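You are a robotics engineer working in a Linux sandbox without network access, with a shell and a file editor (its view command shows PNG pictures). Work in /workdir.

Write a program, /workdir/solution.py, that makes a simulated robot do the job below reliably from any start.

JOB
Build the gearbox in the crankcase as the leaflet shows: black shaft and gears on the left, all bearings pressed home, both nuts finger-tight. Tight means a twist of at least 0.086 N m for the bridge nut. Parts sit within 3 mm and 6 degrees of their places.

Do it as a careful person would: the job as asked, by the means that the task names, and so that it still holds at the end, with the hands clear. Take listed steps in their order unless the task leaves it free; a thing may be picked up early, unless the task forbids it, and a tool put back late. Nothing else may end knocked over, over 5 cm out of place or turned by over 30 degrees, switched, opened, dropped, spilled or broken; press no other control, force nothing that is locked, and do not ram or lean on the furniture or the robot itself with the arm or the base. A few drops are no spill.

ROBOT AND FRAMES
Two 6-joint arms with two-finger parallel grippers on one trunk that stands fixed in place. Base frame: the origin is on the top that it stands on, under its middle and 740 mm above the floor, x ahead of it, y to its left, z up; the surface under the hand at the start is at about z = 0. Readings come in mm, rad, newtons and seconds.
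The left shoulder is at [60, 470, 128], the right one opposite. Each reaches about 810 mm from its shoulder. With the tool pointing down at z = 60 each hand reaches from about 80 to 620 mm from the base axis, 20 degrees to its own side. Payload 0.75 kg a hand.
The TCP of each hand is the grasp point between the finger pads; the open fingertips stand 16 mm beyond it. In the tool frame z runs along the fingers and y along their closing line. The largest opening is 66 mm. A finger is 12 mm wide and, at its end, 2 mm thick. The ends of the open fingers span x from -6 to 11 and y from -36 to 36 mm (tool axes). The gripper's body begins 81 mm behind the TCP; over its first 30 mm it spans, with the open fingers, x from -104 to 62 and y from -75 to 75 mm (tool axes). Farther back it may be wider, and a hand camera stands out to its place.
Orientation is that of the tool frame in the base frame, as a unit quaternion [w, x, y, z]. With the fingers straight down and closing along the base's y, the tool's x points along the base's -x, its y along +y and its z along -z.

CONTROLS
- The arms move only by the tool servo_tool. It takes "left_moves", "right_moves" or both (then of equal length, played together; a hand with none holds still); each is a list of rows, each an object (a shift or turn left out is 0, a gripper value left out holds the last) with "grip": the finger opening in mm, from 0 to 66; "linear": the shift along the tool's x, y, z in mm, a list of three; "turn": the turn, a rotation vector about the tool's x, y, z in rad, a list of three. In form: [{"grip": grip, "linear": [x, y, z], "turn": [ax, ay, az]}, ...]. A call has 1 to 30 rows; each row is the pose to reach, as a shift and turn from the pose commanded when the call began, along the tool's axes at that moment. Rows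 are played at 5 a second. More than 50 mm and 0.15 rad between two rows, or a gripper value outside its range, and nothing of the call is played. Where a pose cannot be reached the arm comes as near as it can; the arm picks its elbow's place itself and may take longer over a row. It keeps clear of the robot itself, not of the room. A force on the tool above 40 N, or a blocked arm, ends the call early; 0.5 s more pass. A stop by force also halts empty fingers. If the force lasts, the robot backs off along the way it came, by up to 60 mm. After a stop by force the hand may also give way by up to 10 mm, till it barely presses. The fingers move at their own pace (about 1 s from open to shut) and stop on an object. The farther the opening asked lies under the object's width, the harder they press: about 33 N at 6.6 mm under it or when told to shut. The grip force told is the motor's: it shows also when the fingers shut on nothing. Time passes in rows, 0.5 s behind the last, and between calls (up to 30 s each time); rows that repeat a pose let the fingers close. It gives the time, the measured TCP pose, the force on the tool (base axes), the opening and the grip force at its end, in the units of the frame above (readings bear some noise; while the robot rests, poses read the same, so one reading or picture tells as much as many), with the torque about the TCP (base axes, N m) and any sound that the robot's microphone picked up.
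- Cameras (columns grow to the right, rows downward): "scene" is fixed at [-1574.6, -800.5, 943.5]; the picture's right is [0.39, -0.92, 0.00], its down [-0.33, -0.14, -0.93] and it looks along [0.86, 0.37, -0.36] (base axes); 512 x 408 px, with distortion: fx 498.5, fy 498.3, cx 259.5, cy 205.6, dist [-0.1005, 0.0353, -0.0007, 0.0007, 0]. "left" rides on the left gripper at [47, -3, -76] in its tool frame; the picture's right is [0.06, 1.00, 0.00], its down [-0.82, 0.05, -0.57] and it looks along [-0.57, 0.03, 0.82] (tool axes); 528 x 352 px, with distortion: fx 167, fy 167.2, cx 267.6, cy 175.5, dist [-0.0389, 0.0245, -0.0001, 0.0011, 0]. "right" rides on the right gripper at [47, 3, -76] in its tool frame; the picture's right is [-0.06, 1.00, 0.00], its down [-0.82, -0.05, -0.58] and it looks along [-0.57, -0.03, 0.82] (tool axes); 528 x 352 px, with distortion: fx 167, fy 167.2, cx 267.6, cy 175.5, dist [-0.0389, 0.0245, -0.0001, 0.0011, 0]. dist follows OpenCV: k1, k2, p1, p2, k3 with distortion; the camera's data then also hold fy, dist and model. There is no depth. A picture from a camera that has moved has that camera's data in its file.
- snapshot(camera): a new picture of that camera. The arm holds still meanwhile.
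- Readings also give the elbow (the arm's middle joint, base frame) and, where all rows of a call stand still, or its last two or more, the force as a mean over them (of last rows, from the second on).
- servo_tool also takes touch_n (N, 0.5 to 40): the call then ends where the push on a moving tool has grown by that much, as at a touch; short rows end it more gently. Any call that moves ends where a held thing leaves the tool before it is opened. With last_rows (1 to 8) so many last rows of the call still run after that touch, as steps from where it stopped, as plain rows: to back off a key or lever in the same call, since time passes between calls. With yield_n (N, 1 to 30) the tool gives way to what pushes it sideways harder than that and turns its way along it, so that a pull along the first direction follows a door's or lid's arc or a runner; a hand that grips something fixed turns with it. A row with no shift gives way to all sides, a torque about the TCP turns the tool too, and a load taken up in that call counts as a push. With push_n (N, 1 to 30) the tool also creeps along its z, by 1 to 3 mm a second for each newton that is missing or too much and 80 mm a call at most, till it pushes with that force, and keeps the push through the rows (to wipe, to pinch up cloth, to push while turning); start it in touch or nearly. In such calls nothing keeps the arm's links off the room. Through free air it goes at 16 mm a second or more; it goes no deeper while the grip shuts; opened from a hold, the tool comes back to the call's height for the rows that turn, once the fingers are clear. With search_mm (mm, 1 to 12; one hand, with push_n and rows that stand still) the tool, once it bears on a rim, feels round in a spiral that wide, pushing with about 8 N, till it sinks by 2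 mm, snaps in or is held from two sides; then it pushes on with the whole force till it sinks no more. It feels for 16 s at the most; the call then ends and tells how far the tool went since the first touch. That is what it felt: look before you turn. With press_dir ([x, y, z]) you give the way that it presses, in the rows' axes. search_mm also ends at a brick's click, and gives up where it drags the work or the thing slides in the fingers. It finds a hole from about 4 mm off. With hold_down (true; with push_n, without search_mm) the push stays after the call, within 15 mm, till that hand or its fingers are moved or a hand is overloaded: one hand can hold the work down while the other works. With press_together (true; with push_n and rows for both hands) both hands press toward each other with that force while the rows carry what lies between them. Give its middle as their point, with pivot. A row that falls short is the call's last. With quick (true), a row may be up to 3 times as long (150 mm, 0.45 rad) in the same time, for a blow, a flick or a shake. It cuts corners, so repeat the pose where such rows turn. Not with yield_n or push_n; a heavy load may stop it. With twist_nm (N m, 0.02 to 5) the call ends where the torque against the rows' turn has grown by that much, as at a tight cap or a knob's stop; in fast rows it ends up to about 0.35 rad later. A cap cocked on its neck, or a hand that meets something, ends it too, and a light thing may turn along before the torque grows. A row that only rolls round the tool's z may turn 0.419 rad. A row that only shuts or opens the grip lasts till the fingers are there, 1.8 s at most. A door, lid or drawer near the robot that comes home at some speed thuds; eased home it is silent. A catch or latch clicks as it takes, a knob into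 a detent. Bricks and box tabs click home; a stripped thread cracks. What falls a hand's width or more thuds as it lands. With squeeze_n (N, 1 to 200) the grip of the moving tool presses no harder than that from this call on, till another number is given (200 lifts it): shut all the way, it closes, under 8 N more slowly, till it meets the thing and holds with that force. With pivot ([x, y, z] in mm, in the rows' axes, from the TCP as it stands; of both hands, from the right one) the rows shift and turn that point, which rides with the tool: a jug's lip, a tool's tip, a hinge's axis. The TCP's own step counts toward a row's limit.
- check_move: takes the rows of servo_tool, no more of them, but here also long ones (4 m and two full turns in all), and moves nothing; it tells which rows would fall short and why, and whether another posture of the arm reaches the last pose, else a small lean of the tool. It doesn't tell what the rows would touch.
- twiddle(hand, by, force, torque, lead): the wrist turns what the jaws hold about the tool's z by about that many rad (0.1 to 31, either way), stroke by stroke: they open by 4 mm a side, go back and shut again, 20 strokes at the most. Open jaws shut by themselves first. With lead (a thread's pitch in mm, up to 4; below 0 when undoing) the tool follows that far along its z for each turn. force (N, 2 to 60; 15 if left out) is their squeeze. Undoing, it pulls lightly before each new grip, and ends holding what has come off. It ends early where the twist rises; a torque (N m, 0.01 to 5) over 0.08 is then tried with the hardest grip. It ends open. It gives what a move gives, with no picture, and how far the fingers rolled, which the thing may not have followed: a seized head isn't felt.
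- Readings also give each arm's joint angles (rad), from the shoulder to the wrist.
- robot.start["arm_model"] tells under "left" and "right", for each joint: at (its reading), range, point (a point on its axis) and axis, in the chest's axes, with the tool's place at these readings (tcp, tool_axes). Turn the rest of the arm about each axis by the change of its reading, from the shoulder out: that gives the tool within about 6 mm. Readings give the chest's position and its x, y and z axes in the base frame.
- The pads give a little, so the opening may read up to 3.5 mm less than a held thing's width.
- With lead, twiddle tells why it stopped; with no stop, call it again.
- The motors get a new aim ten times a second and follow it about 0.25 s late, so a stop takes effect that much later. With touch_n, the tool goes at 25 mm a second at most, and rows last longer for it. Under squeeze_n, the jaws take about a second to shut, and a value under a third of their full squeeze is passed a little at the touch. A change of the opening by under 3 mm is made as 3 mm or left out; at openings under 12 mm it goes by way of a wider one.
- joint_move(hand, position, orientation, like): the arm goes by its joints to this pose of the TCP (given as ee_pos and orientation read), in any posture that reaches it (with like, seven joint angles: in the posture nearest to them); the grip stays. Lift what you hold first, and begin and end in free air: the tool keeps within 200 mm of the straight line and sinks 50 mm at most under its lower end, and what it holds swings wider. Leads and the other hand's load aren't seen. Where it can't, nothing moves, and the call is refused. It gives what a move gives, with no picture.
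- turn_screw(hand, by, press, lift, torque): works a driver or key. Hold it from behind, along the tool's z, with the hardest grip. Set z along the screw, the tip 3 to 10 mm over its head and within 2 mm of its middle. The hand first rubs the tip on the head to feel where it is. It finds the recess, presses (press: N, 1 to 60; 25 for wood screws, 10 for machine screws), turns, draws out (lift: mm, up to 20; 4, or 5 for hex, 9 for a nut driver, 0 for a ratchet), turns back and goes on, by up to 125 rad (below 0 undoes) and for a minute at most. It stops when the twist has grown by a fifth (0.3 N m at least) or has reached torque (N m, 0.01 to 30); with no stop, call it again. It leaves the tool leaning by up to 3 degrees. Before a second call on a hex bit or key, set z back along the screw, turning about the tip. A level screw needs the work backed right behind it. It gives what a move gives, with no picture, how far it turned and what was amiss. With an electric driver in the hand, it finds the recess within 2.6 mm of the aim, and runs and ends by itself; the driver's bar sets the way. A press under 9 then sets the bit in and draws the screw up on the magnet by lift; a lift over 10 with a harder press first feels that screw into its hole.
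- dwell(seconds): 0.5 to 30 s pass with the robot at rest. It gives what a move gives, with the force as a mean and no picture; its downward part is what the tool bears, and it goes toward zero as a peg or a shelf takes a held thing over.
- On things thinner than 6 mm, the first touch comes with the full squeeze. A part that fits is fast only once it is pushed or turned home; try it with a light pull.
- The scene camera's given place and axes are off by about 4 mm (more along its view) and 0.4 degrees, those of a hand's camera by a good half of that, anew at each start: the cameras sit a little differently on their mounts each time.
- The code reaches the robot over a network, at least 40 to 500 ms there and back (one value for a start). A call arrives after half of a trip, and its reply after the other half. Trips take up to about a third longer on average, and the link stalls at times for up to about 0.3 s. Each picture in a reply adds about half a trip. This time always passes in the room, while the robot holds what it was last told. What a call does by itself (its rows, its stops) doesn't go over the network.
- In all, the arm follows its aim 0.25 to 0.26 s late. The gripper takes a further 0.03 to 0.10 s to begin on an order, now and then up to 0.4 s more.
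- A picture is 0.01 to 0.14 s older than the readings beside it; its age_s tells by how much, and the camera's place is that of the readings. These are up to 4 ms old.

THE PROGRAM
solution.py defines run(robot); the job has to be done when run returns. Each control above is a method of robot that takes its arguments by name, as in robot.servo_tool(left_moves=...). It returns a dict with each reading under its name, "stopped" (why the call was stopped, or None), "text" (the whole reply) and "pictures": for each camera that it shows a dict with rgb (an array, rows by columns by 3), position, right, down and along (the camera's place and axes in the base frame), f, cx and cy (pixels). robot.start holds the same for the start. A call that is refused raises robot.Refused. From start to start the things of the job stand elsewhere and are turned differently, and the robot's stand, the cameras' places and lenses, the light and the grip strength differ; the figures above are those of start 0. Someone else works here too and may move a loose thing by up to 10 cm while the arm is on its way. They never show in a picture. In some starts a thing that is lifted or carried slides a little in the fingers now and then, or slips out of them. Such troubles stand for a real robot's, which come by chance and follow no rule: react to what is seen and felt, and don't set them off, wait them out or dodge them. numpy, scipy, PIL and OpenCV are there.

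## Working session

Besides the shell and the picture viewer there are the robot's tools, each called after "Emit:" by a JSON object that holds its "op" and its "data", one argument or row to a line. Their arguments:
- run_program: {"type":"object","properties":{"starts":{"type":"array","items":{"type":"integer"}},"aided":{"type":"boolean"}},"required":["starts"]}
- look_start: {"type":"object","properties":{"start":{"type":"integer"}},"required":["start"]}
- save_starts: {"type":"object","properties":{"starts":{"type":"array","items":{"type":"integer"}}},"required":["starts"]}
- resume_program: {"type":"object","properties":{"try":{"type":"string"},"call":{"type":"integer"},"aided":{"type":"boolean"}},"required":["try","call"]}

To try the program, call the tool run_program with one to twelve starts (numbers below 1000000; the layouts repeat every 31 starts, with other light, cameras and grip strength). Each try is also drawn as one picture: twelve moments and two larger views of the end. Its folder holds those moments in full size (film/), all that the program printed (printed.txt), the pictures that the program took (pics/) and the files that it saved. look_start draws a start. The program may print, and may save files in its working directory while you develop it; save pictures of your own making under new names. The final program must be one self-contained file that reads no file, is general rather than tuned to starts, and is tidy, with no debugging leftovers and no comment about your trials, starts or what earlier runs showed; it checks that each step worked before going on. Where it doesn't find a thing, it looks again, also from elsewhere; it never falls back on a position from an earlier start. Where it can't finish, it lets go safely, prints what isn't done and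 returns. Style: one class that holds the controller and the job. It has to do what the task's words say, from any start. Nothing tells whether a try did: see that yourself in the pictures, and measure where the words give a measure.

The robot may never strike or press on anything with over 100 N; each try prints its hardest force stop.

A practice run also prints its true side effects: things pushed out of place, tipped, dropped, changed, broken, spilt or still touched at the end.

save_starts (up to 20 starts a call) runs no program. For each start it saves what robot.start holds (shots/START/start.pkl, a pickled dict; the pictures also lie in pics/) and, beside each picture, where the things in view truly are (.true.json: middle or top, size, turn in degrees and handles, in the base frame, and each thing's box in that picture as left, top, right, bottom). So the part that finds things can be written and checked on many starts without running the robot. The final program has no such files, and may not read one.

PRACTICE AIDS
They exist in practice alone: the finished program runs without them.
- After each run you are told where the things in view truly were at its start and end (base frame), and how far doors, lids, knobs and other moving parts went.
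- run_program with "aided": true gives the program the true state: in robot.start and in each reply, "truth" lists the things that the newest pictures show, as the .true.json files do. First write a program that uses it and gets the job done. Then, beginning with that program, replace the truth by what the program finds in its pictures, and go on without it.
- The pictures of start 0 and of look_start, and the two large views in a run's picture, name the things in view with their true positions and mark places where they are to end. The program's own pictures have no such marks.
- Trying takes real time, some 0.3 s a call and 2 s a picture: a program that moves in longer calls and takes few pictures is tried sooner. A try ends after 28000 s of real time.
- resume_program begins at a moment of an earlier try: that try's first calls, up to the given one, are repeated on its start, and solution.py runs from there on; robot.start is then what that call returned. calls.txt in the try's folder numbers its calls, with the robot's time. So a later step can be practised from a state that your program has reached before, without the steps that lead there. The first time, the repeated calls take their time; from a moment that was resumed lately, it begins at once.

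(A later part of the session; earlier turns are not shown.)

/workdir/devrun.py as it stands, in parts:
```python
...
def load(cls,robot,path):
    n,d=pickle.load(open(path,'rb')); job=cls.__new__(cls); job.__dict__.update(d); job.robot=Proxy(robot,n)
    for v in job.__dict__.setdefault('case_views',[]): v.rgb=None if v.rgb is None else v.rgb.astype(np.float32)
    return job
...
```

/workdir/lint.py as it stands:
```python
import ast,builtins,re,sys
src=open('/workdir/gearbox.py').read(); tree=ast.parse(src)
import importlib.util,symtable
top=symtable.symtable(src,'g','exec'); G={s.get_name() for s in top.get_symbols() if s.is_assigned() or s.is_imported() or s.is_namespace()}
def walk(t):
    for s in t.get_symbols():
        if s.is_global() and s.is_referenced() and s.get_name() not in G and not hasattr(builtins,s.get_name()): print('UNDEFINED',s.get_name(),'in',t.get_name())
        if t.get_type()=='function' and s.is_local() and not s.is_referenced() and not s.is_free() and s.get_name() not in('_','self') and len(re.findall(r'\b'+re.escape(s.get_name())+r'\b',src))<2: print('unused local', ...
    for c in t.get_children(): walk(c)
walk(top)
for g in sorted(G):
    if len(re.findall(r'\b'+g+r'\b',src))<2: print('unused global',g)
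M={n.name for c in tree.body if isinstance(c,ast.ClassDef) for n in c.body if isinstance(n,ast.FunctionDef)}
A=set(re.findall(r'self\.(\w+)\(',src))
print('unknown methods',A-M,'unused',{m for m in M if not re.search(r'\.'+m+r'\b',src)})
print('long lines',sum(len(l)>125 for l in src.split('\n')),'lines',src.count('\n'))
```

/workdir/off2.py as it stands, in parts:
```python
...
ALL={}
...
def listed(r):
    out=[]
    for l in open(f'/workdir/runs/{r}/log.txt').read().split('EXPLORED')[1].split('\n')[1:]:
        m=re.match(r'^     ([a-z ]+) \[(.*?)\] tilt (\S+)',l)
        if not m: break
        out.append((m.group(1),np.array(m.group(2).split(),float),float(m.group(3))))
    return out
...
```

View /workdir/v/a.png

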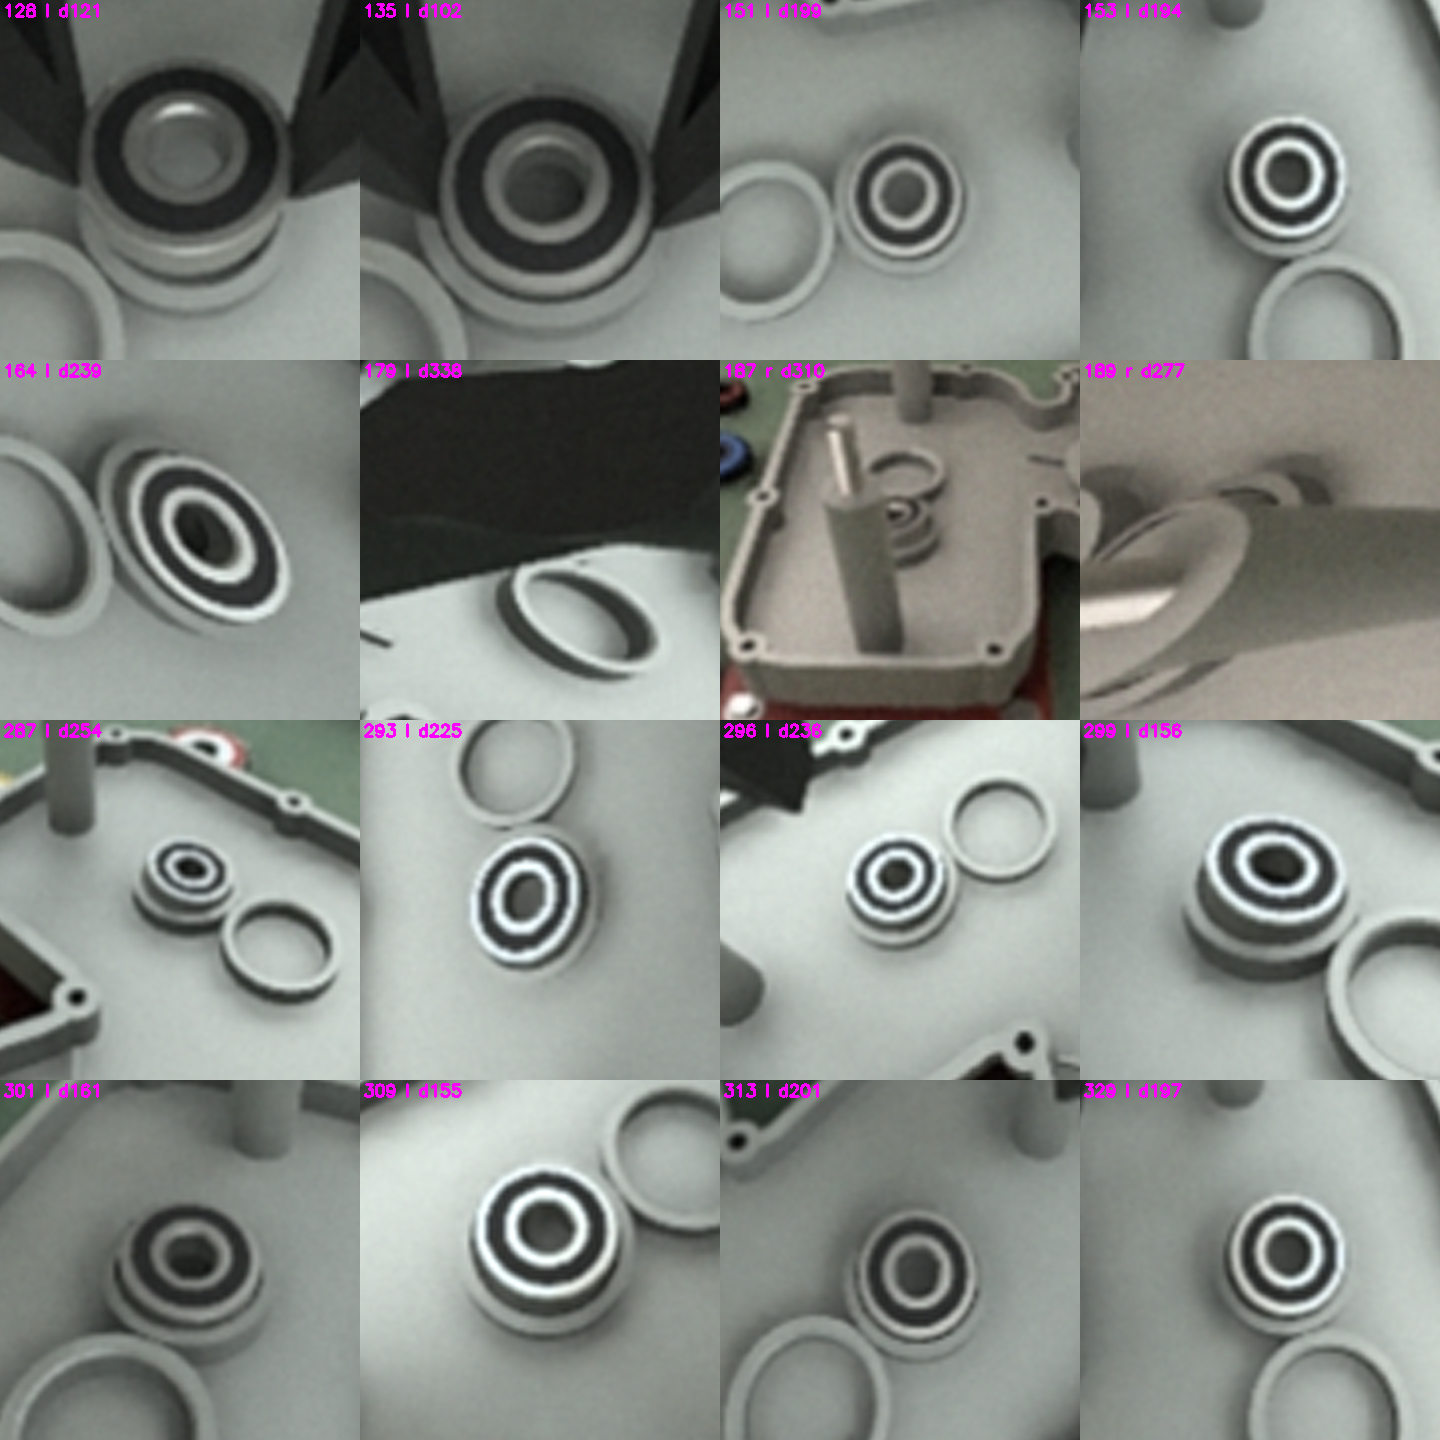

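```bash
cd /workdir; python3 - <<'EOF'
L=[l.split() for l in open('runs/067_start52/calls.txt')]
# runs of servo calls without a snapshot (grips / inserts)
i=0;out=[]
while i<len(L):
    j=i
    while j<len(L) and L[j][3]=='servo_tool': j+=1
    if j-i>=6 and float(L[i][1])<3800: out.append((L[i][0],L[i][1],j-i))
    i=j+1
print(out)
EOF
python3 - <<'EOF'
import glob,os,json,cv2,numpy as np
P=np.array([276,29,42.]); ims=[]
for f in sorted(glob.glob('/workdir/runs/067_start52/pics/*.json'),key=lambda f:int(os.path.basename(f).split('_')[0])):
    n=int(os.path.basename(f).split('_')[0]); d=json.load(open(f))
    if 'scene' in f or n>1560: continue
    v=P-d['position']; c=np.array([v@d['right'],v@d['down'],v@d['along']])
    if c[2]<20 or np.linalg.norm(v)>150: continue
    u=c[:2]/c[2]*d['f']+(d['cx'],d['cy']); half=50; S=150/half
    im=cv2.warpAffine(cv2.imread(f[:-5]+'.png'),np.float32([[S,0,(half-u[0])*S],[0,S,(half-u[1])*S]]),(300,300),flags=cv2.INTER_CUBIC)
    im=np.ascontiguousarray(im[::-1,::-1]); cv2.putText(im,'%d d%.0f'%(n,np.linalg.norm(v)),(3,16),0,.55,(255,0,255),2); ims.append(im)
print(len(ims)); ims=ims[:30]; ims+=[np.zeros_like(ims[0])]*(-len(ims)%6)
cv2.imwrite('/workdir/v/a.png',np.vstack([np.hstack(ims[i:i+6]) for i in range(0,len(ims),6)]))
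EOF
```

```text
[('94', '271.9', 6), ('101', '284.4', 6), ('114', '299.3', 8), ('271', '676.3', 13), ('434', '1069.3', 14), ('729', '1845.2', 9), ('1414', '3748.4', 6), ('1427', '3767.6', 7), ('1435', '3776.5', 7), ('1443', '3785.5', 7), ('1451', '3794.4', 7)]
19
```

View /workdir/v/a.png

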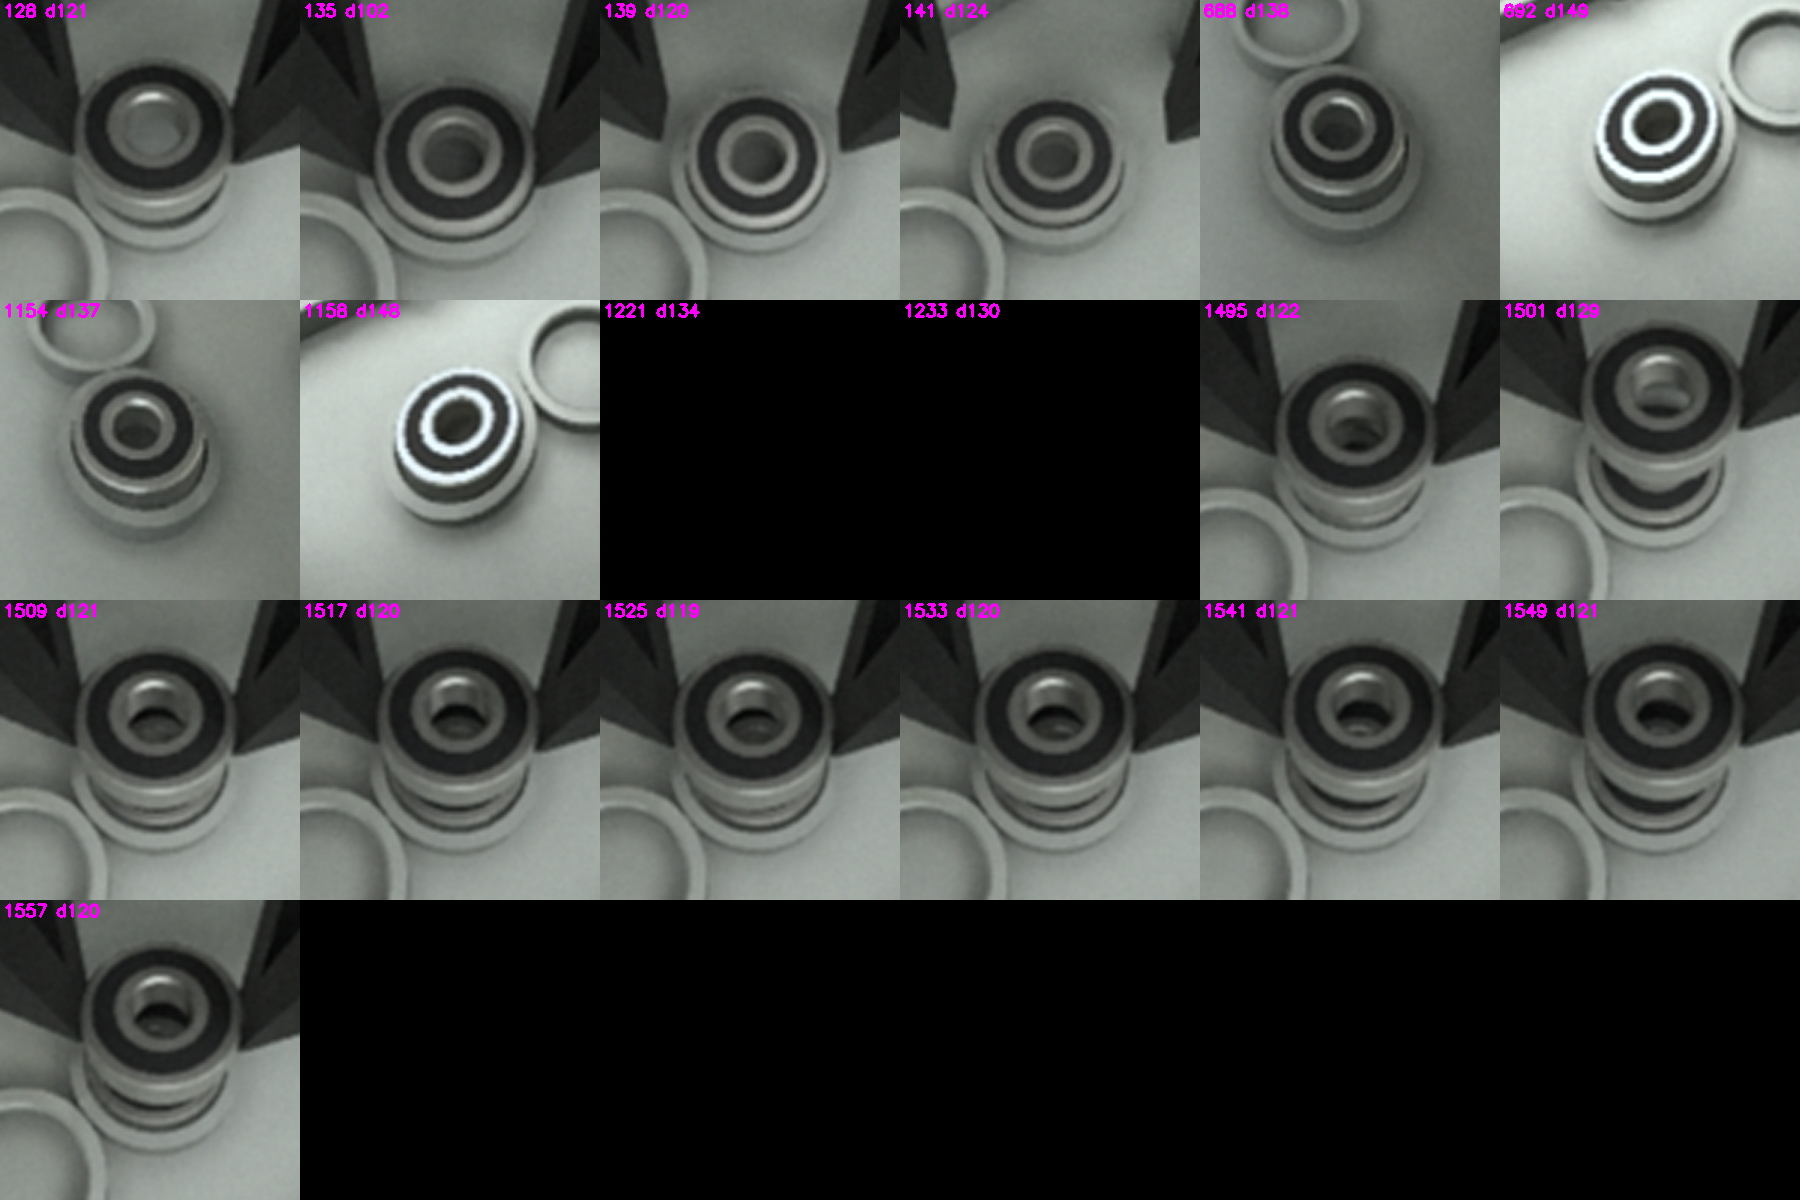

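```bash
cd /workdir; python3 - <<'EOF'
from off2 import *
for L in range(20):
    ss=[s for s in ALL if s%31==L]; T=listed(ALL[ss[-1]][0])
    lying=[(n,p.round().tolist()) for n,p,t in T if t>45]
    near=min((round(min(np.hypot(p[0]-60,p[1]-y) for y in(470,-470))),n) for n,p,t in T)
    far=max((round(p[0]),n) for n,p,t in T)
    print(L,lying,'nearest foot',near,'farthest',far)
EOF
cmp solution.py final_v11.py
```

```text
0 [('main shaft', [476.0, 324.0, 11.0])] nearest foot (171, 'sprocket') farthest (476, 'main shaft')
1 [] nearest foot (152, 'sprocket') farthest (527, 'bridge')
2 [] nearest foot (145, 'yellow black gear') farthest (566, 'main shaft')
3 [] nearest foot (133, 'spacer') farthest (477, 'spacer')
4 [('main shaft', [340.0, 296.0, 17.0])] nearest foot (147, 'red black gear') farthest (514, 'spacer')
5 [] nearest foot (176, 'yellow black gear') farthest (509, 'small bearing')
6 [] nearest foot (157, 'blue silver gear') farthest (516, 'spacer')
7 [] nearest foot (189, 'blue black gear') farthest (549, 'sprocket')
8 [] nearest foot (148, 'yellow black gear') farthest (502, 'bridge')
9 [] nearest foot (137, 'sprocket') farthest (517, 'spacer')
10 [] nearest foot (144, 'spacer') farthest (546, 'bridge')
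11 [] nearest foot (134, 'blue silver gear') farthest (506, 'white gear')
12 [] nearest foot (184, 'red black gear') farthest (581, 'spacer')
13 [] nearest foot (153, 'red black gear') farthest (418, 'small bearing')
14 [] nearest foot (161, 'white gear') farthest (573, 'spacer')
15 [('main shaft', [408.0, 405.0, 11.0])] nearest foot (135, 'small bearing') farthest (463, 'spacer')
16 [] nearest foot (176, 'yellow black gear') farthest (545, 'bridge')
17 [] nearest foot (129, 'nut') farthest (512, 'spacer')
18 [] nearest foot (217, 'blue silver gear') farthest (507, 'main shaft')
19 [] nearest foot (132, 'nut') farthest (568, 'spacer')
```

```bash
cd /workdir; cmp solution.py final_v11.py && echo same; wc solution.py; python3 lint.py | tail -5; ls -d tries/* 2>/dev/null | tail -5; ls | head -100
```

```text
same
  2171  14499 114083 solution.py
unknown methods set() unused set()
long lines 0 lines 2171
__pycache__
an1.py
an10.py
an11.py
an12.py
an13.py
an14.py
an15.py
an16.py
an2.py
an20.py
an21.py
an3.py
an30.py
an4.py
an5.py
an6.py
an7.py
an8.py
an9.py
ba0.py
ba1.py
ba2.py
ba3.py
build.py
dev.py
dev0.py
devrun.py
drop.py
dry.py
e1.py
e2.py
ed.py
ex.py
exp_bearing.py
fin.py
final_v11.py
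gearbox.py
geo.py
inj.py
inj2.py
lg.sh
lint.py
log.txt
lst.py
mk.py
mont.py
near.py
off.py
off2.py
pics
pm.py
pv.py
rd.py
runs
sd.py
shots
slips.py
solution.py
src
src_v1
src_v10
src_v11
src_v2
src_v3
src_v4
src_v5
src_v6
src_v7
src_v8
src_v9
st.py
st2.py
start0
t.py
t1.py
t2.py
t3.py
t_99.py
t_a.py
t_b.py
t_b2.py
t_b3.py
t_b4.py
t_b5.py
t_board.py
t_br.py
t_br2.py
t_br3.py
t_c.py
t_c2.py
t_c3.py
t_case.py
t_case2.py
t_ch.py
t_ch2.py
t_ch3.py
t_ch4.py
t_ch5.py
```

Emit:
{"op": "run_program", "data": {
  "starts": [155,157,158,159,163,164,165,166,170,172,174],
  "aided": false
}}

```text
start 155: the program ran to its end; ended at 1622 s after 843 calls; force stops 0; side effects: none; picture: runs/068_start155/film.png
truly, at the start (base frame, mm): main shaft middle [478.0, 319.0, 11.0], turned -140.0 degrees; output shaft middle [383.0, 286.0, 56.0], turned -110.0 degrees; white ringed silver gear middle [237.0, -201.0, 6.0], turned -66.0 degrees; red ringed black gear middle [101.0, 276.0, 6.0], turned -24.0 degrees; red ringed silver gear middle [332.0, -123.0, 6.0], turned 61.0 degrees; yellow ringed black gear middle [173.0, 338.0, 6.0], turned -66.0 degrees; yellow ringed silver gear middle [109.0, -86.0, 6.0], turned 36.0 degrees; blue ringed black gear middle [180.0, 157.0, 6.0], turned -98.0 degrees; blue ringed silver gear middle [131.0, -212.0, 6.0], turned 152.0 degrees; brass spacer middle [114.0, 170.0, 4.0], turned 153.0 degrees; brass spacer middle [445.0, 445.0, 4.0], turned 50.0 degrees; bearing bridge middle [453.0, -185.0, 5.0], turned -56.0 degrees; front sprocket middle [220.0, -433.0, 6.0], turned -29.0 degrees; large bearing middle [315.0, 194.0, 5.0], turned -180.0 degrees; large bearing middle [302.0, 271.0, 5.0], turned -106.0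 degrees; small bearing middle [243.0, 305.0, 4.0], turned 94.0 degrees
truly, at the end (base frame, mm): main shaft middle [276.0, 71.0, 73.0], turned -136.0 degrees; output shaft middle [276.0, 29.0, 80.0], turned -151.0 degrees; white ringed silver gear middle [276.0, 29.0, 49.0], turned -39.0 degrees; red ringed silver gear middle [276.0, 29.0, 61.0], turned 58.0 degrees; yellow ringed black gear middle [276.0, 71.0, 73.0], turned -118.0 degrees; yellow ringed silver gear middle [276.0, 29.0, 73.0], turned 48.0 degrees; blue ringed black gear middle [276.0, 71.0, 85.0], turned -155.0 degrees; blue ringed silver gear middle [276.0, 29.0, 85.0], turned 133.0 degrees; bearing bridge middle [276.0, 50.0, 105.0], turned -90.0 degrees; front sprocket middle [276.0, 29.0, 118.0], turned -96.0 degrees; large bearing middle [276.0, 71.0, 35.0], turned 47.0 degrees; bridge nut middle [276.0, -32.0, 115.0], turned -103.0 degrees; small bearing middle [276.0, 70.0, 108.0], turned -93.0 degrees; bridge nut middle [276.0, 132.0, 115.0], turned -100.0 degrees; shaft board middle [394.0, 319.0, 8.0], turned -111.0 degrees; box of nitrile gloves middle [656.0, -480.0, 33.0], turned -95.0 degrees
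Trouble: the large bearing has stuck on its way in.
The gearbox is built.

start 157: the program ran to its end; ended at 1470 s after 873 calls; force stops 0; side effects: none; picture: runs/068_start157/film.png
truly, at the start (base frame, mm): main shaft middle [565.0, 411.0, 42.0], turned -143.0 degrees; output shaft middle [412.0, 331.0, 56.0], turned -88.0 degrees; white ringed silver gear middle [234.0, -130.0, 6.0], turned -73.0 degrees; red ringed black gear middle [171.0, 328.0, 6.0], turned 68.0 degrees; red ringed silver gear middle [335.0, -2.0, 6.0], turned -151.0 degrees; yellow ringed black gear middle [112.0, 337.0, 6.0], turned 1.0 degrees; yellow ringed silver gear middle [128.0, -18.0, 6.0], turned 145.0 degrees; blue ringed black gear middle [178.0, 167.0, 6.0], turned -73.0 degrees; blue ringed silver gear middle [255.0, -239.0, 6.0], turned -49.0 degrees; brass spacer middle [412.0, 465.0, 4.0], turned 101.0 degrees; brass spacer middle [361.0, 470.0, 4.0], turned 2.0 degrees; bearing bridge middle [441.0, -205.0, 5.0], turned 39.0 degrees; front sprocket middle [144.0, -260.0, 6.0], turned 107.0 degrees; large bearing middle [253.0, 312.0, 5.0], turned 114.0 degrees; large bearing middle [332.0, 329.0, 5.0], turned -164.0 degrees; small bearing middle [317.0, 417.0, 4.0], turned -158.0 degrees
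truly, at the end (base frame, mm): main shaft middle [276.0, 171.0, 73.0], turned 179.0 degrees; output shaft middle [276.0, 129.0, 80.0], turned -129.0 degrees; white ringed silver gear middle [276.0, 129.0, 49.0], turned -64.0 degrees; red ringed silver gear middle [276.0, 129.0, 61.0], turned -146.0 degrees; bearing bridge middle [276.0, 150.0, 105.0], turned 90.0 degrees; front sprocket middle [276.0, 130.0, 118.0], turned 47.0 degrees; small bearing middle [276.0, 170.0, 108.0], turned 127.0 degrees; bridge nut middle [276.0, 68.0, 115.0], turned -57.0 degrees; shaft board middle [410.0, 366.0, 8.0], turned -89.0 degrees; box of nitrile gloves middle [656.0, -380.0, 33.0], turned -95.0 degrees; leaflet middle [561.0, 151.0, 133.0], turned -87.0 degrees
Trouble: the large bearing does not go in.
The gearbox is built.

start 158: the program ran to its end; ended at 1448 s after 914 calls; force stops 0; side effects: none; picture: runs/068_start158/film.png
truly, at the start (base frame, mm): main shaft middle [464.0, 393.0, 42.0], turned -98.0 degrees; output shaft middle [403.0, 274.0, 56.0], turned -94.0 degrees; white ringed silver gear middle [224.0, -123.0, 6.0], turned -91.0 degrees; red ringed black gear middle [196.0, 369.0, 6.0], turned 77.0 degrees; red ringed silver gear middle [282.0, -13.0, 6.0], turned -23.0 degrees; yellow ringed black gear middle [267.0, 516.0, 6.0], turned -18.0 degrees; yellow ringed silver gear middle [107.0, 12.0, 6.0], turned -33.0 degrees; blue ringed black gear middle [223.0, 300.0, 6.0], turned -108.0 degrees; blue ringed silver gear middle [209.0, -231.0, 6.0], turned -103.0 degrees; brass spacer middle [182.0, 427.0, 4.0], turned 9.0 degrees; brass spacer middle [472.0, 437.0, 4.0], turned 19.0 degrees; bearing bridge middle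 [425.0, -109.0, 5.0], turned -93.0 degrees; front sprocket middle [335.0, -106.0, 6.0], turned 88.0 degrees; large bearing middle [298.0, 299.0, 5.0], turned 152.0 degrees; large bearing middle [322.0, 425.0, 5.0], turned 115.0 degrees; small bearing middle [380.0, 419.0, 4.0], turned -9.0 degrees
truly, at the end (base frame, mm): main shaft middle [276.0, 171.0, 73.0], turned 160.0 degrees; output shaft middle [276.0, 130.0, 80.0], turned -56.0 degrees; white ringed silver gear middle [276.0, 129.0, 49.0], turned -78.0 degrees; red ringed silver gear middle [276.0, 130.0, 61.0], turned -25.0 degrees; yellow ringed silver gear middle [276.0, 130.0, 73.0], turned -137.0 degrees; blue ringed black gear middle [276.0, 171.0, 85.0], turned -93.0 degrees; blue ringed silver gear middle [276.0, 130.0, 85.0], turned -42.0 degrees; bearing bridge middle [276.0, 150.0, 105.0], turned -90.0 degrees; front sprocket middle [276.0, 130.0, 118.0], turned 0.0 degrees; small bearing middle [276.0, 171.0, 108.0], turned -39.0 degrees; bridge nut middle [276.0, 68.0, 115.0], turned -29.0 degrees; shaft board middle [405.0, 310.0, 8.0], turned -94.0 degrees; box of nitrile gloves middle [656.0, -380.0, 33.0], turned -95.0 degrees; leaflet middle [589.0, 140.0, 133.0], turned -97.0 degrees
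The gearbox is built.

start 159: the program ran to its end; ended at 1748 s after 843 calls; force stops 0; side effects: none; picture: runs/068_start159/film.png
truly, at the start (base frame, mm): main shaft middle [342.0, 293.0, 17.0], turned -79.0 degrees; output shaft middle [434.0, 242.0, 56.0], turned -84.0 degrees; white ringed silver gear middle [138.0, -14.0, 6.0], turned -20.0 degrees; red ringed black gear middle [150.0, 351.0, 6.0], turned 170.0 degrees; red ringed silver gear middle [425.0, -40.0, 6.0], turned -31.0 degrees; yellow ringed black gear middle [197.0, 580.0, 6.0], turned 93.0 degrees; yellow ringed silver gear middle [338.0, -6.0, 6.0], turned -87.0 degrees; blue ringed black gear middle [85.0, 265.0, 6.0], turned -136.0 degrees; blue ringed silver gear middle [224.0, -66.0, 6.0], turned -77.0 degrees; brass spacer middle [336.0, 641.0, 4.0], turned -102.0 degrees; brass spacer middle [517.0, 514.0, 4.0], turned 38.0 degrees; bearing bridge middle [503.0, -238.0, 5.0], turned 119.0 degrees; front sprocket middle [145.0, 91.0, 6.0], turned -103.0 degrees; large bearing middle [316.0, 294.0, 5.0], turned -122.0 degrees; large bearing middle [292.0, 360.0, 5.0], turned 144.0 degrees; small bearing middle [290.0, 431.0, 4.0], turned 55.0 degrees
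truly, at the end (base frame, mm): main shaft middle [276.0, 171.0, 73.0], turned -40.0 degrees; output shaft middle [276.0, 129.0, 80.0], turned 179.0 degrees; white ringed silver gear middle [276.0, 129.0, 49.0], turned -37.0 degrees; red ringed silver gear middle [276.0, 129.0, 61.0], turned -44.0 degrees; yellow ringed black gear middle [276.0, 171.0, 73.0], turned -55.0 degrees; yellow ringed silver gear middle [276.0, 129.0, 73.0], turned -72.0 degrees; blue ringed black gear middle [276.0, 171.0, 85.0], turned -89.0 degrees; blue ringed silver gear middle [276.0, 129.0, 85.0], turned -62.0 degrees; bearing bridge middle [276.0, 150.0, 105.0], turned -90.0 degrees; front sprocket middle [276.0, 129.0, 118.0], turned -6.0 degrees; large bearing middle [276.0, 171.0, 35.0], turned 103.0 degrees; bridge nut middle [276.0, 232.0, 115.0], turned 159.0 degrees; small bearing middle [276.0, 170.0, 108.0], turned -169.0 degrees; bridge nut middle [276.0, 68.0, 115.0], turned -90.0 degrees; shaft board middle [430.0, 276.0, 8.0], turned -85.0 degrees; box of nitrile gloves middle [656.0, -380.0, 33.0], turned -95.0 degrees
The gearbox is built.

start 163: the program ran to its end; ended at 1594 s after 842 calls; force stops 0; side effects: none; picture: runs/068_start163/film.png
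truly, at the start (base frame, mm): main shaft middle [486.0, 348.0, 42.0], turned -43.0 degrees; output shaft middle [431.0, 199.0, 56.0], turned -110.0 degrees; white ringed silver gear middle [94.0, -212.0, 6.0], turned -42.0 degrees; red ringed black gear middle [265.0, 226.0, 6.0], turned 78.0 degrees; red ringed silver gear middle [417.0, -28.0, 6.0], turned -161.0 degrees; yellow ringed black gear middle [172.0, 369.0, 6.0], turned -170.0 degrees; yellow ringed silver gear middle [123.0, -87.0, 6.0], turned 25.0 degrees; blue ringed black gear middle [108.0, 106.0, 6.0], turned -157.0 degrees; blue ringed silver gear middle [226.0, -262.0, 6.0], turned -23.0 degrees; brass spacer middle [404.0, 519.0, 4.0], turned -50.0 degrees; brass spacer middle [362.0, 337.0, 4.0], turned 102.0 degrees; bearing bridge middle [506.0, -231.0, 5.0], turned 104.0 degrees; front sprocket middle [383.0, -166.0, 6.0], turned -86.0 degrees; large bearing middle [475.0, 67.0, 5.0], turned 169.0 degrees; large bearing middle [281.0, 298.0, 5.0], turned 51.0 degrees; small bearing middle [358.0, 404.0, 4.0], turned 56.0 degrees
truly, at the end (base frame, mm): main shaft middle [276.0, 71.0, 73.0], turned -148.0 degrees; output shaft middle [276.0, 29.0, 80.0], turned -100.0 degrees; white ringed silver gear middle [276.0, 29.0, 49.0], turned -67.0 degrees; red ringed silver gear middle [276.0, 29.0, 61.0], turned 170.0 degrees; blue ringed silver gear middle [276.0, 30.0, 85.0], turned -4.0 degrees; bearing bridge middle [276.0, 50.0, 105.0], turned 90.0 degrees; front sprocket middle [276.0, 29.0, 118.0], turned -164.0 degrees; small bearing middle [276.0, 71.0, 108.0], turned -38.0 degrees; bridge nut middle [276.0, -32.0, 115.0], turned -88.0 degrees; shaft board middle [443.0,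 232.0, 8.0], turned -111.0 degrees; box of nitrile gloves middle [656.0, -480.0, 33.0], turned -95.0 degrees
Trouble: the red silver gear is not where it was.
The gearbox is built.

start 164: the program ran to its end; ended at 1370 s after 810 calls; force stops 0; side effects: none; picture: runs/068_start164/film.png
truly, at the start (base frame, mm): main shaft middle [458.0, 228.0, 42.0], turned 139.0 degrees; output shaft middle [400.0, 192.0, 56.0], turned -85.0 degrees; white ringed silver gear middle [172.0, -199.0, 6.0], turned 105.0 degrees; red ringed black gear middle [185.0, 271.0, 6.0], turned 82.0 degrees; red ringed silver gear middle [270.0, -266.0, 6.0], turned 116.0 degrees; yellow ringed black gear middle [46.0, 223.0, 6.0], turned -19.0 degrees; yellow ringed silver gear middle [293.0, -140.0, 6.0], turned -106.0 degrees; blue ringed black gear middle [148.0, 170.0, 6.0], turned 159.0 degrees; blue ringed silver gear middle [125.0, -281.0, 6.0], turned -164.0 degrees; brass spacer middle [248.0, 341.0, 4.0], turned -30.0 degrees; bearing bridge middle [415.0, -422.0, 5.0], turned -174.0 degrees; front sprocket middle [192.0, -450.0, 6.0], turned 143.0 degrees; large bearing middle [286.0, 144.0, 5.0], turned -138.0 degrees; large bearing middle [324.0, 242.0, 5.0], turned -77.0 degrees; small bearing middle [321.0, 309.0, 4.0], turned 5.0 degrees; bridge nut middle [437.0, -308.0, 5.0], turned -112.0 degrees
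truly, at the end (base frame, mm): main shaft middle [276.0, 21.0, 73.0], turned 71.0 degrees; white ringed silver gear middle [276.0, -21.0, 49.0], turned 102.0 degrees; red ringed silver gear middle [276.0, -21.0, 61.0], turned 134.0 degrees; yellow ringed silver gear middle [276.0, -21.0, 73.0], turned -136.0 degrees; bearing bridge middle [276.0, 0.0, 105.0], turned -90.0 degrees; front sprocket middle [276.0, -21.0, 118.0], turned -148.0 degrees; small bearing middle [276.0, 20.0, 108.0], turned -55.0 degrees; bridge nut middle [276.0, 82.0, 115.0], turned -71.0 degrees; shaft board middle [396.0, 228.0, 8.0], turned -85.0 degrees; box of nitrile gloves middle [656.0, -530.0, 33.0], turned -95.0 degrees
The gearbox is built.

start 165: the program ran to its end; ended at 1492 s after 858 calls; force stops 0; side effects: none; picture: runs/068_start165/film.png
truly, at the start (base frame, mm): main shaft middle [354.0, 311.0, 42.0], turned 119.0 degrees; output shaft middle [412.0, 221.0, 56.0], turned -92.0 degrees; white ringed silver gear middle [219.0, -167.0, 6.0], turned -88.0 degrees; red ringed black gear middle [204.0, 312.0, 6.0], turned 91.0 degrees; red ringed silver gear middle [401.0, -78.0, 6.0], turned -102.0 degrees; yellow ringed black gear middle [131.0, 308.0, 6.0], turned 60.0 degrees; yellow ringed silver gear middle [86.0, -167.0, 6.0], turned -108.0 degrees; blue ringed black gear middle [135.0, 206.0, 6.0], turned -47.0 degrees; blue ringed silver gear middle [147.0, -255.0, 6.0], turned -17.0 degrees; brass spacer middle [420.0, 367.0, 4.0], turned 89.0 degrees; brass spacer middle [208.0, 503.0, 4.0], turned 165.0 degrees; bearing bridge middle [541.0, -202.0, 5.0], turned 165.0 degrees; front sprocket middle [368.0, -415.0, 6.0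], turned -142.0 degrees; large bearing middle [345.0, 212.0, 5.0], turned -71.0 degrees; large bearing middle [256.0, 221.0, 5.0], turned 83.0 degrees; small bearing middle [292.0, 371.0, 4.0], turned -73.0 degrees
truly, at the end (base frame, mm): main shaft middle [276.0, 71.0, 73.0], turned 60.0 degrees; output shaft middle [276.0, 30.0, 80.0], turned -113.0 degrees; white ringed silver gear middle [276.0, 29.0, 49.0], turned -90.0 degrees; red ringed silver gear middle [276.0, 30.0, 61.0], turned -47.0 degrees; yellow ringed silver gear middle [276.0, 30.0, 73.0], turned -154.0 degrees; blue ringed black gear middle [276.0, 71.0, 85.0], turned -59.0 degrees; blue ringed silver gear middle [276.0, 30.0, 85.0], turned -46.0 degrees; bearing bridge middle [276.0, 50.0, 105.0], turned -90.0 degrees; front sprocket middle [276.0, 30.0, 118.0], turned -177.0 degrees; small bearing middle [276.0, 71.0, 108.0], turned -101.0 degrees; bridge nut middle [276.0, -32.0, 115.0], turned -119.0 degrees; shaft board middle [412.0, 256.0, 8.0], turned -93.0 degrees; box of nitrile gloves middle [656.0, -480.0, 33.0], turned -95.0 degrees; leaflet middle [582.0, 96.0, 133.0], turned -88.0 degrees
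Trouble: the large bearing has stuck on its way in.
The gearbox is built.

start 166: the program ran to its end; ended at 1522 s after 878 calls; force stops 0; side effects: none; picture: runs/068_start166/film.png
truly, at the start (base frame, mm): main shaft middle [397.0, 170.0, 49.0], turned -91.0 degrees; output shaft middle [396.0, 100.0, 56.0], turned -91.0 degrees; white ringed silver gear middle [260.0, -326.0, 6.0], turned -97.0 degrees; red ringed black gear middle [230.0, 123.0, 6.0], turned -58.0 degrees; red ringed silver gear middle [299.0, -228.0, 6.0], turned -114.0 degrees; yellow ringed black gear middle [207.0, 362.0, 6.0], turned -123.0 degrees; yellow ringed silver gear middle [151.0, -63.0, 6.0], turned 55.0 degrees; blue ringed black gear middle [137.0, 127.0, 6.0], turned 14.0 degrees; blue ringed silver gear middle [60.0, -338.0, 6.0], turned -115.0 degrees; brass spacer middle [415.0, 248.0, 4.0], turned 76.0 degrees; bearing bridge middle [508.0, -420.0, 5.0], turned -83.0 degrees; front sprocket middle [302.0, -508.0, 6.0], turned 168.0 degrees; large bearing middle [320.0, 94.0, 5.0], turned -36.0 degrees; large bearing middle [240.0, 216.0, 5.0], turned 176.0 degrees; small bearing middle [324.0, 200.0, 4.0], turned 175.0 degrees; bridge nut middle [366.0, -402.0, 5.0], turned -52.0 degrees
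truly, at the end (base frame, mm): main shaft middle [276.0, -29.0, 73.0], turned -133.0 degrees; output shaft middle [276.0, -71.0, 80.0], turned -114.0 degrees; white ringed silver gear middle [276.0, -71.0, 49.0], turned -95.0 degrees; red ringed silver gear middle [276.0, -71.0, 61.0], turned -115.0 degrees; yellow ringed silver gear middle [276.0, -71.0, 73.0], turned 102.0 degrees; blue ringed black gear middle [276.0, -29.0, 85.0], turned 21.0 degrees; blue ringed silver gear middle [276.0, -71.0, 85.0], turned -159.0 degrees; bearing bridge middle [276.0, -50.0, 105.0], turned 90.0 degrees; front sprocket middle [276.0, -71.0, 118.0], turned -58.0 degrees; small bearing middle [276.0, -30.0, 108.0], turned 102.0 degrees; bridge nut middle [276.0, 32.0, 115.0], turned -39.0 degrees; small bearing middle [276.0, -71.0, 108.0], turned 90.0 degrees; bridge nut middle [276.0, -132.0, 115.0], turned 163.0 degrees; shaft board middle [396.0, 135.0, 8.0], turned -91.0 degrees; box of nitrile gloves middle [656.0, -580.0, 33.0], turned -95.0 degrees
The gearbox is built.

start 170: the program ran to its end; ended at 1881 s after 965 calls; force stops 0; side effects: none; picture: runs/068_start170/film.png
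truly, at the start (base frame, mm): main shaft middle [407.0, 408.0, 11.0], turned -155.0 degrees; output shaft middle [378.0, 238.0, 56.0], turned -84.0 degrees; white ringed silver gear middle [43.0, -104.0, 6.0], turned -114.0 degrees; red ringed black gear middle [166.0, 351.0, 6.0], turned -63.0 degrees; red ringed silver gear middle [264.0, -76.0, 6.0], turned -144.0 degrees; yellow ringed black gear middle [265.0, 470.0, 6.0], turned 80.0 degrees; yellow ringed silver gear middle [171.0, -73.0, 6.0], turned -47.0 degrees; blue ringed black gear middle [54.0, 222.0, 6.0], turned 52.0 degrees; blue ringed silver gear middle [19.0, -191.0, 6.0], turned -132.0 degrees; brass spacer middle [198.0, 538.0, 4.0], turned 110.0 degrees; brass spacer middle [462.0, 339.0, 4.0], turned -121.0 degrees; bearing bridge middle [313.0, -420.0, 5.0], turned -130.0 degrees; front sprocket middle [359.0, -133.0, 6.0], turned -64.0 degrees; large bearing middle [229.0, 280.0, 5.0], turned -141.0 degrees; large bearing middle [164.0, 263.0, 5.0], turned -119.0 degrees; small bearing middle [191.0, 444.0, 4.0], turned 122.0 degrees
truly, at the end (base frame, mm): main shaft middle [226.0, 121.0, 73.0], turned -30.0 degrees; output shaft middle [226.0, 79.0, 80.0], turned -12.0 degrees; bearing bridge middle [226.0, 100.0, 105.0], turned -90.0 degrees; front sprocket middle [225.0, 80.0, 118.0], turned 164.0 degrees; small bearing middle [226.0, 121.0, 108.0], turned 122.0 degrees; bridge nut middle [226.0, 18.0, 115.0], turned -133.0 degrees; shaft board middle [375.0, 273.0, 8.0], turned -84.0 degrees; box of nitrile gloves middle [606.0, -430.0, 33.0], turned -95.0 degrees
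Trouble: the red black gear could not be picked up.
Trouble: the blue silver gear slipped in the fingers.
Trouble: the spacer could not be picked up.
Trouble: the nut could not be picked up.
The gearbox is built.

start 172: the program ran to its end; ended at 1510 s after 897 calls; force stops 0; side effects: none; picture: runs/068_start172/film.png
truly, at the start (base frame, mm): main shaft middle [248.0, 165.0, 42.0], turned -170.0 degrees; output shaft middle [406.0, 132.0, 56.0], turned -90.0 degrees; white ringed silver gear middle [271.0, -376.0, 6.0], turned -88.0 degrees; red ringed black gear middle [91.0, 199.0, 6.0], turned -143.0 degrees; red ringed silver gear middle [398.0, -102.0, 6.0], turned -162.0 degrees; yellow ringed black gear middle [92.0, 306.0, 6.0], turned 57.0 degrees; yellow ringed silver gear middle [247.0, -291.0, 6.0], turned -165.0 degrees; blue ringed black gear middle [122.0, -32.0, 6.0], turned 33.0 degrees; blue ringed silver gear middle [54.0, -309.0, 6.0], turned 6.0 degrees; brass spacer middle [391.0, 325.0, 4.0], turned -160.0 degrees; bearing bridge middle [410.0, -303.0, 5.0], turned -98.0 degrees; front sprocket middle [360.0, -508.0, 6.0], turned -9.0 degrees; large bearing middle [321.0, 108.0, 5.0], turned -128.0 degrees; large bearing middle [191.0, 148.0, 5.0], turned -175.0 degrees; small bearing middle [218.0, 275.0, 4.0], turned -61.0 degrees; bridge nut middle [231.0, -221.0, 5.0], turned 21.0 degrees
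truly, at the end (base frame, mm): main shaft middle [276.0, -29.0, 73.0], turned 152.0 degrees; white ringed silver gear middle [276.0, -71.0, 49.0], turned -96.0 degrees; red ringed silver gear middle [276.0, -71.0, 61.0], turned -93.0 degrees; yellow ringed silver gear middle [276.0, -71.0, 73.0], turned 168.0 degrees; blue ringed silver gear middle [276.0, -71.0, 85.0], turned -46.0 degrees; bearing bridge middle [276.0, -50.0, 105.0], turned -90.0 degrees; front sprocket middle [276.0, -70.0, 118.0], turned 96.0 degrees; small bearing middle [276.0, -70.0, 108.0], turned -1.0 degrees; bridge nut middle [276.0, -132.0, 115.0], turned 29.0 degrees; small bearing middle [276.0, -29.0, 108.0], turned -180.0 degrees; bridge nut middle [276.0, 32.0, 115.0], turned -85.0 degrees; shaft board middle [405.0, 168.0, 8.0], turned -90.0 degrees; leaflet middle [581.0, -170.0, 133.0], turned -86.0 degrees; box of nitrile gloves middle [656.0, -580.0, 33.0], turned -95.0 degrees
Trouble: the red silver gear is not where it was.
Trouble: the sprocket slipped in the fingers.
The gearbox is built.

start 174: the program ran to its end; ended at 1680 s after 933 calls; force stops 0; side effects: none; picture: runs/068_start174/film.png
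truly, at the start (base frame, mm): output shaft middle [391.0, 178.0, 56.0], turned -93.0 degrees; white ringed silver gear middle [260.0, -236.0, 6.0], turned -115.0 degrees; red ringed black gear middle [262.0, 172.0, 6.0], turned -38.0 degrees; red ringed silver gear middle [388.0, -136.0, 6.0], turned 180.0 degrees; yellow ringed black gear middle [97.0, 232.0, 6.0], turned 38.0 degrees; yellow ringed silver gear middle [122.0, -128.0, 6.0], turned 100.0 degrees; blue ringed black gear middle [182.0, 29.0, 6.0], turned -115.0 degrees; blue ringed silver gear middle [296.0, -331.0, 6.0], turned 1.0 degrees; bearing bridge middle [475.0, -517.0, 5.0], turned 147.0 degrees; front sprocket middle [400.0, -274.0, 6.0], turned 104.0 degrees; large bearing middle [254.0, 112.0, 5.0], turned -169.0 degrees; large bearing middle [194.0, 123.0, 5.0], turned -140.0 degrees; small bearing middle [334.0, 166.0, 4.0], turned -66.0 degrees; bridge nut middle [177.0, -404.0, 5.0], turned 133.0 degrees; small bearing middle [458.0, 312.0, 4.0], turned 156.0 degrees; bridge nut middle [299.0, -412.0, 5.0], turned -151.0 degrees
truly, at the end (base frame, mm): main shaft middle [276.0, -29.0, 73.0], turned -143.0 degrees; white ringed silver gear middle [276.0, -71.0, 49.0], turned -113.0 degrees; red ringed silver gear middle [276.0, -70.0, 61.0], turned -171.0 degrees; yellow ringed silver gear middle [276.0, -70.0, 73.0], turned 106.0 degrees; blue ringed silver gear middle [276.0, -70.0, 85.0], turned -17.0 degrees; bearing bridge middle [276.0, -50.0, 105.0], turned -90.0 degrees; front sprocket middle [276.0, -70.0, 118.0], turned 141.0 degrees; small bearing middle [276.0, -30.0, 108.0], turned -155.0 degrees; bridge nut middle [276.0, 32.0, 115.0], turned -14.0 degrees;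 bridge nut middle [276.0, -132.0, 115.0], turned -96.0 degrees; shaft board middle [393.0, 214.0, 8.0], turned -93.0 degrees; box of nitrile gloves middle [656.0, -580.0, 33.0], turned -95.0 degrees; leaflet middle [566.0, -88.0, 133.0], turned -90.0 degrees
Trouble: the red silver gear is not where it was.
The gearbox is built.
```

```bash
cd /workdir; cmp solution.py final_v11.py && echo same; cat fin.py; python3 fin.py 068; ls v | head; ls runs/068_start155
```

```text
same
"""fin.py RUNNO : the last good hand picture of the finished gearbox, for each start"""
import sys,glob,os,cv2,numpy as np
ims=[]; sc=[]
for d in sorted(glob.glob(f'runs/{sys.argv[1]}_start*'),key=lambda d:int(d.split('start')[1])):
    fs=sorted(glob.glob(d+'/pics/*.png'),key=lambda f:int(os.path.basename(f).split('_')[0])); fs=[f for f in fs if 'scene' not in f]
    im=cv2.imread(fs[-1])[::-1,::-1][60:300,104:424]; im=np.ascontiguousarray(cv2.resize(im,(480,360),interpolation=cv2.INTER_CUBIC))
    cv2.putText(im,d.split('_')[1],(3,16),0,.55,(255,0,255),2); ims.append(im)
    im=cv2.imread(sorted(glob.glob(d+'/film/*.png'))[-1]); h,w=im.shape[:2]; im=np.ascontiguousarray(cv2.resize(im[int(.25*h):int(.82*h),int(.12*w):int(.88*w)],(480,290),interpolation=cv2.INTER_CUBIC))
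    cv2.putText(im,d.split('_')[1],(3,16),0,.55,(255,0,255),2); sc.append(im)
for L,o in((ims,'v/a.png'),(sc,'v/b.png')):
    L+=[np.zeros_like(L[0])]*(-len(L)%4); cv2.imwrite(o,np.vstack([np.hstack(L[i:i+4]) for i in range(0,len(L),4)]))
044_start10.png
044_start3.png
a.png
a1.png
a2.png
a3.png
b.png
ba.pkl
colours.pkl
grips0.pkl
calls.txt
film
film.png
pics
printed.txt
solution.py
```

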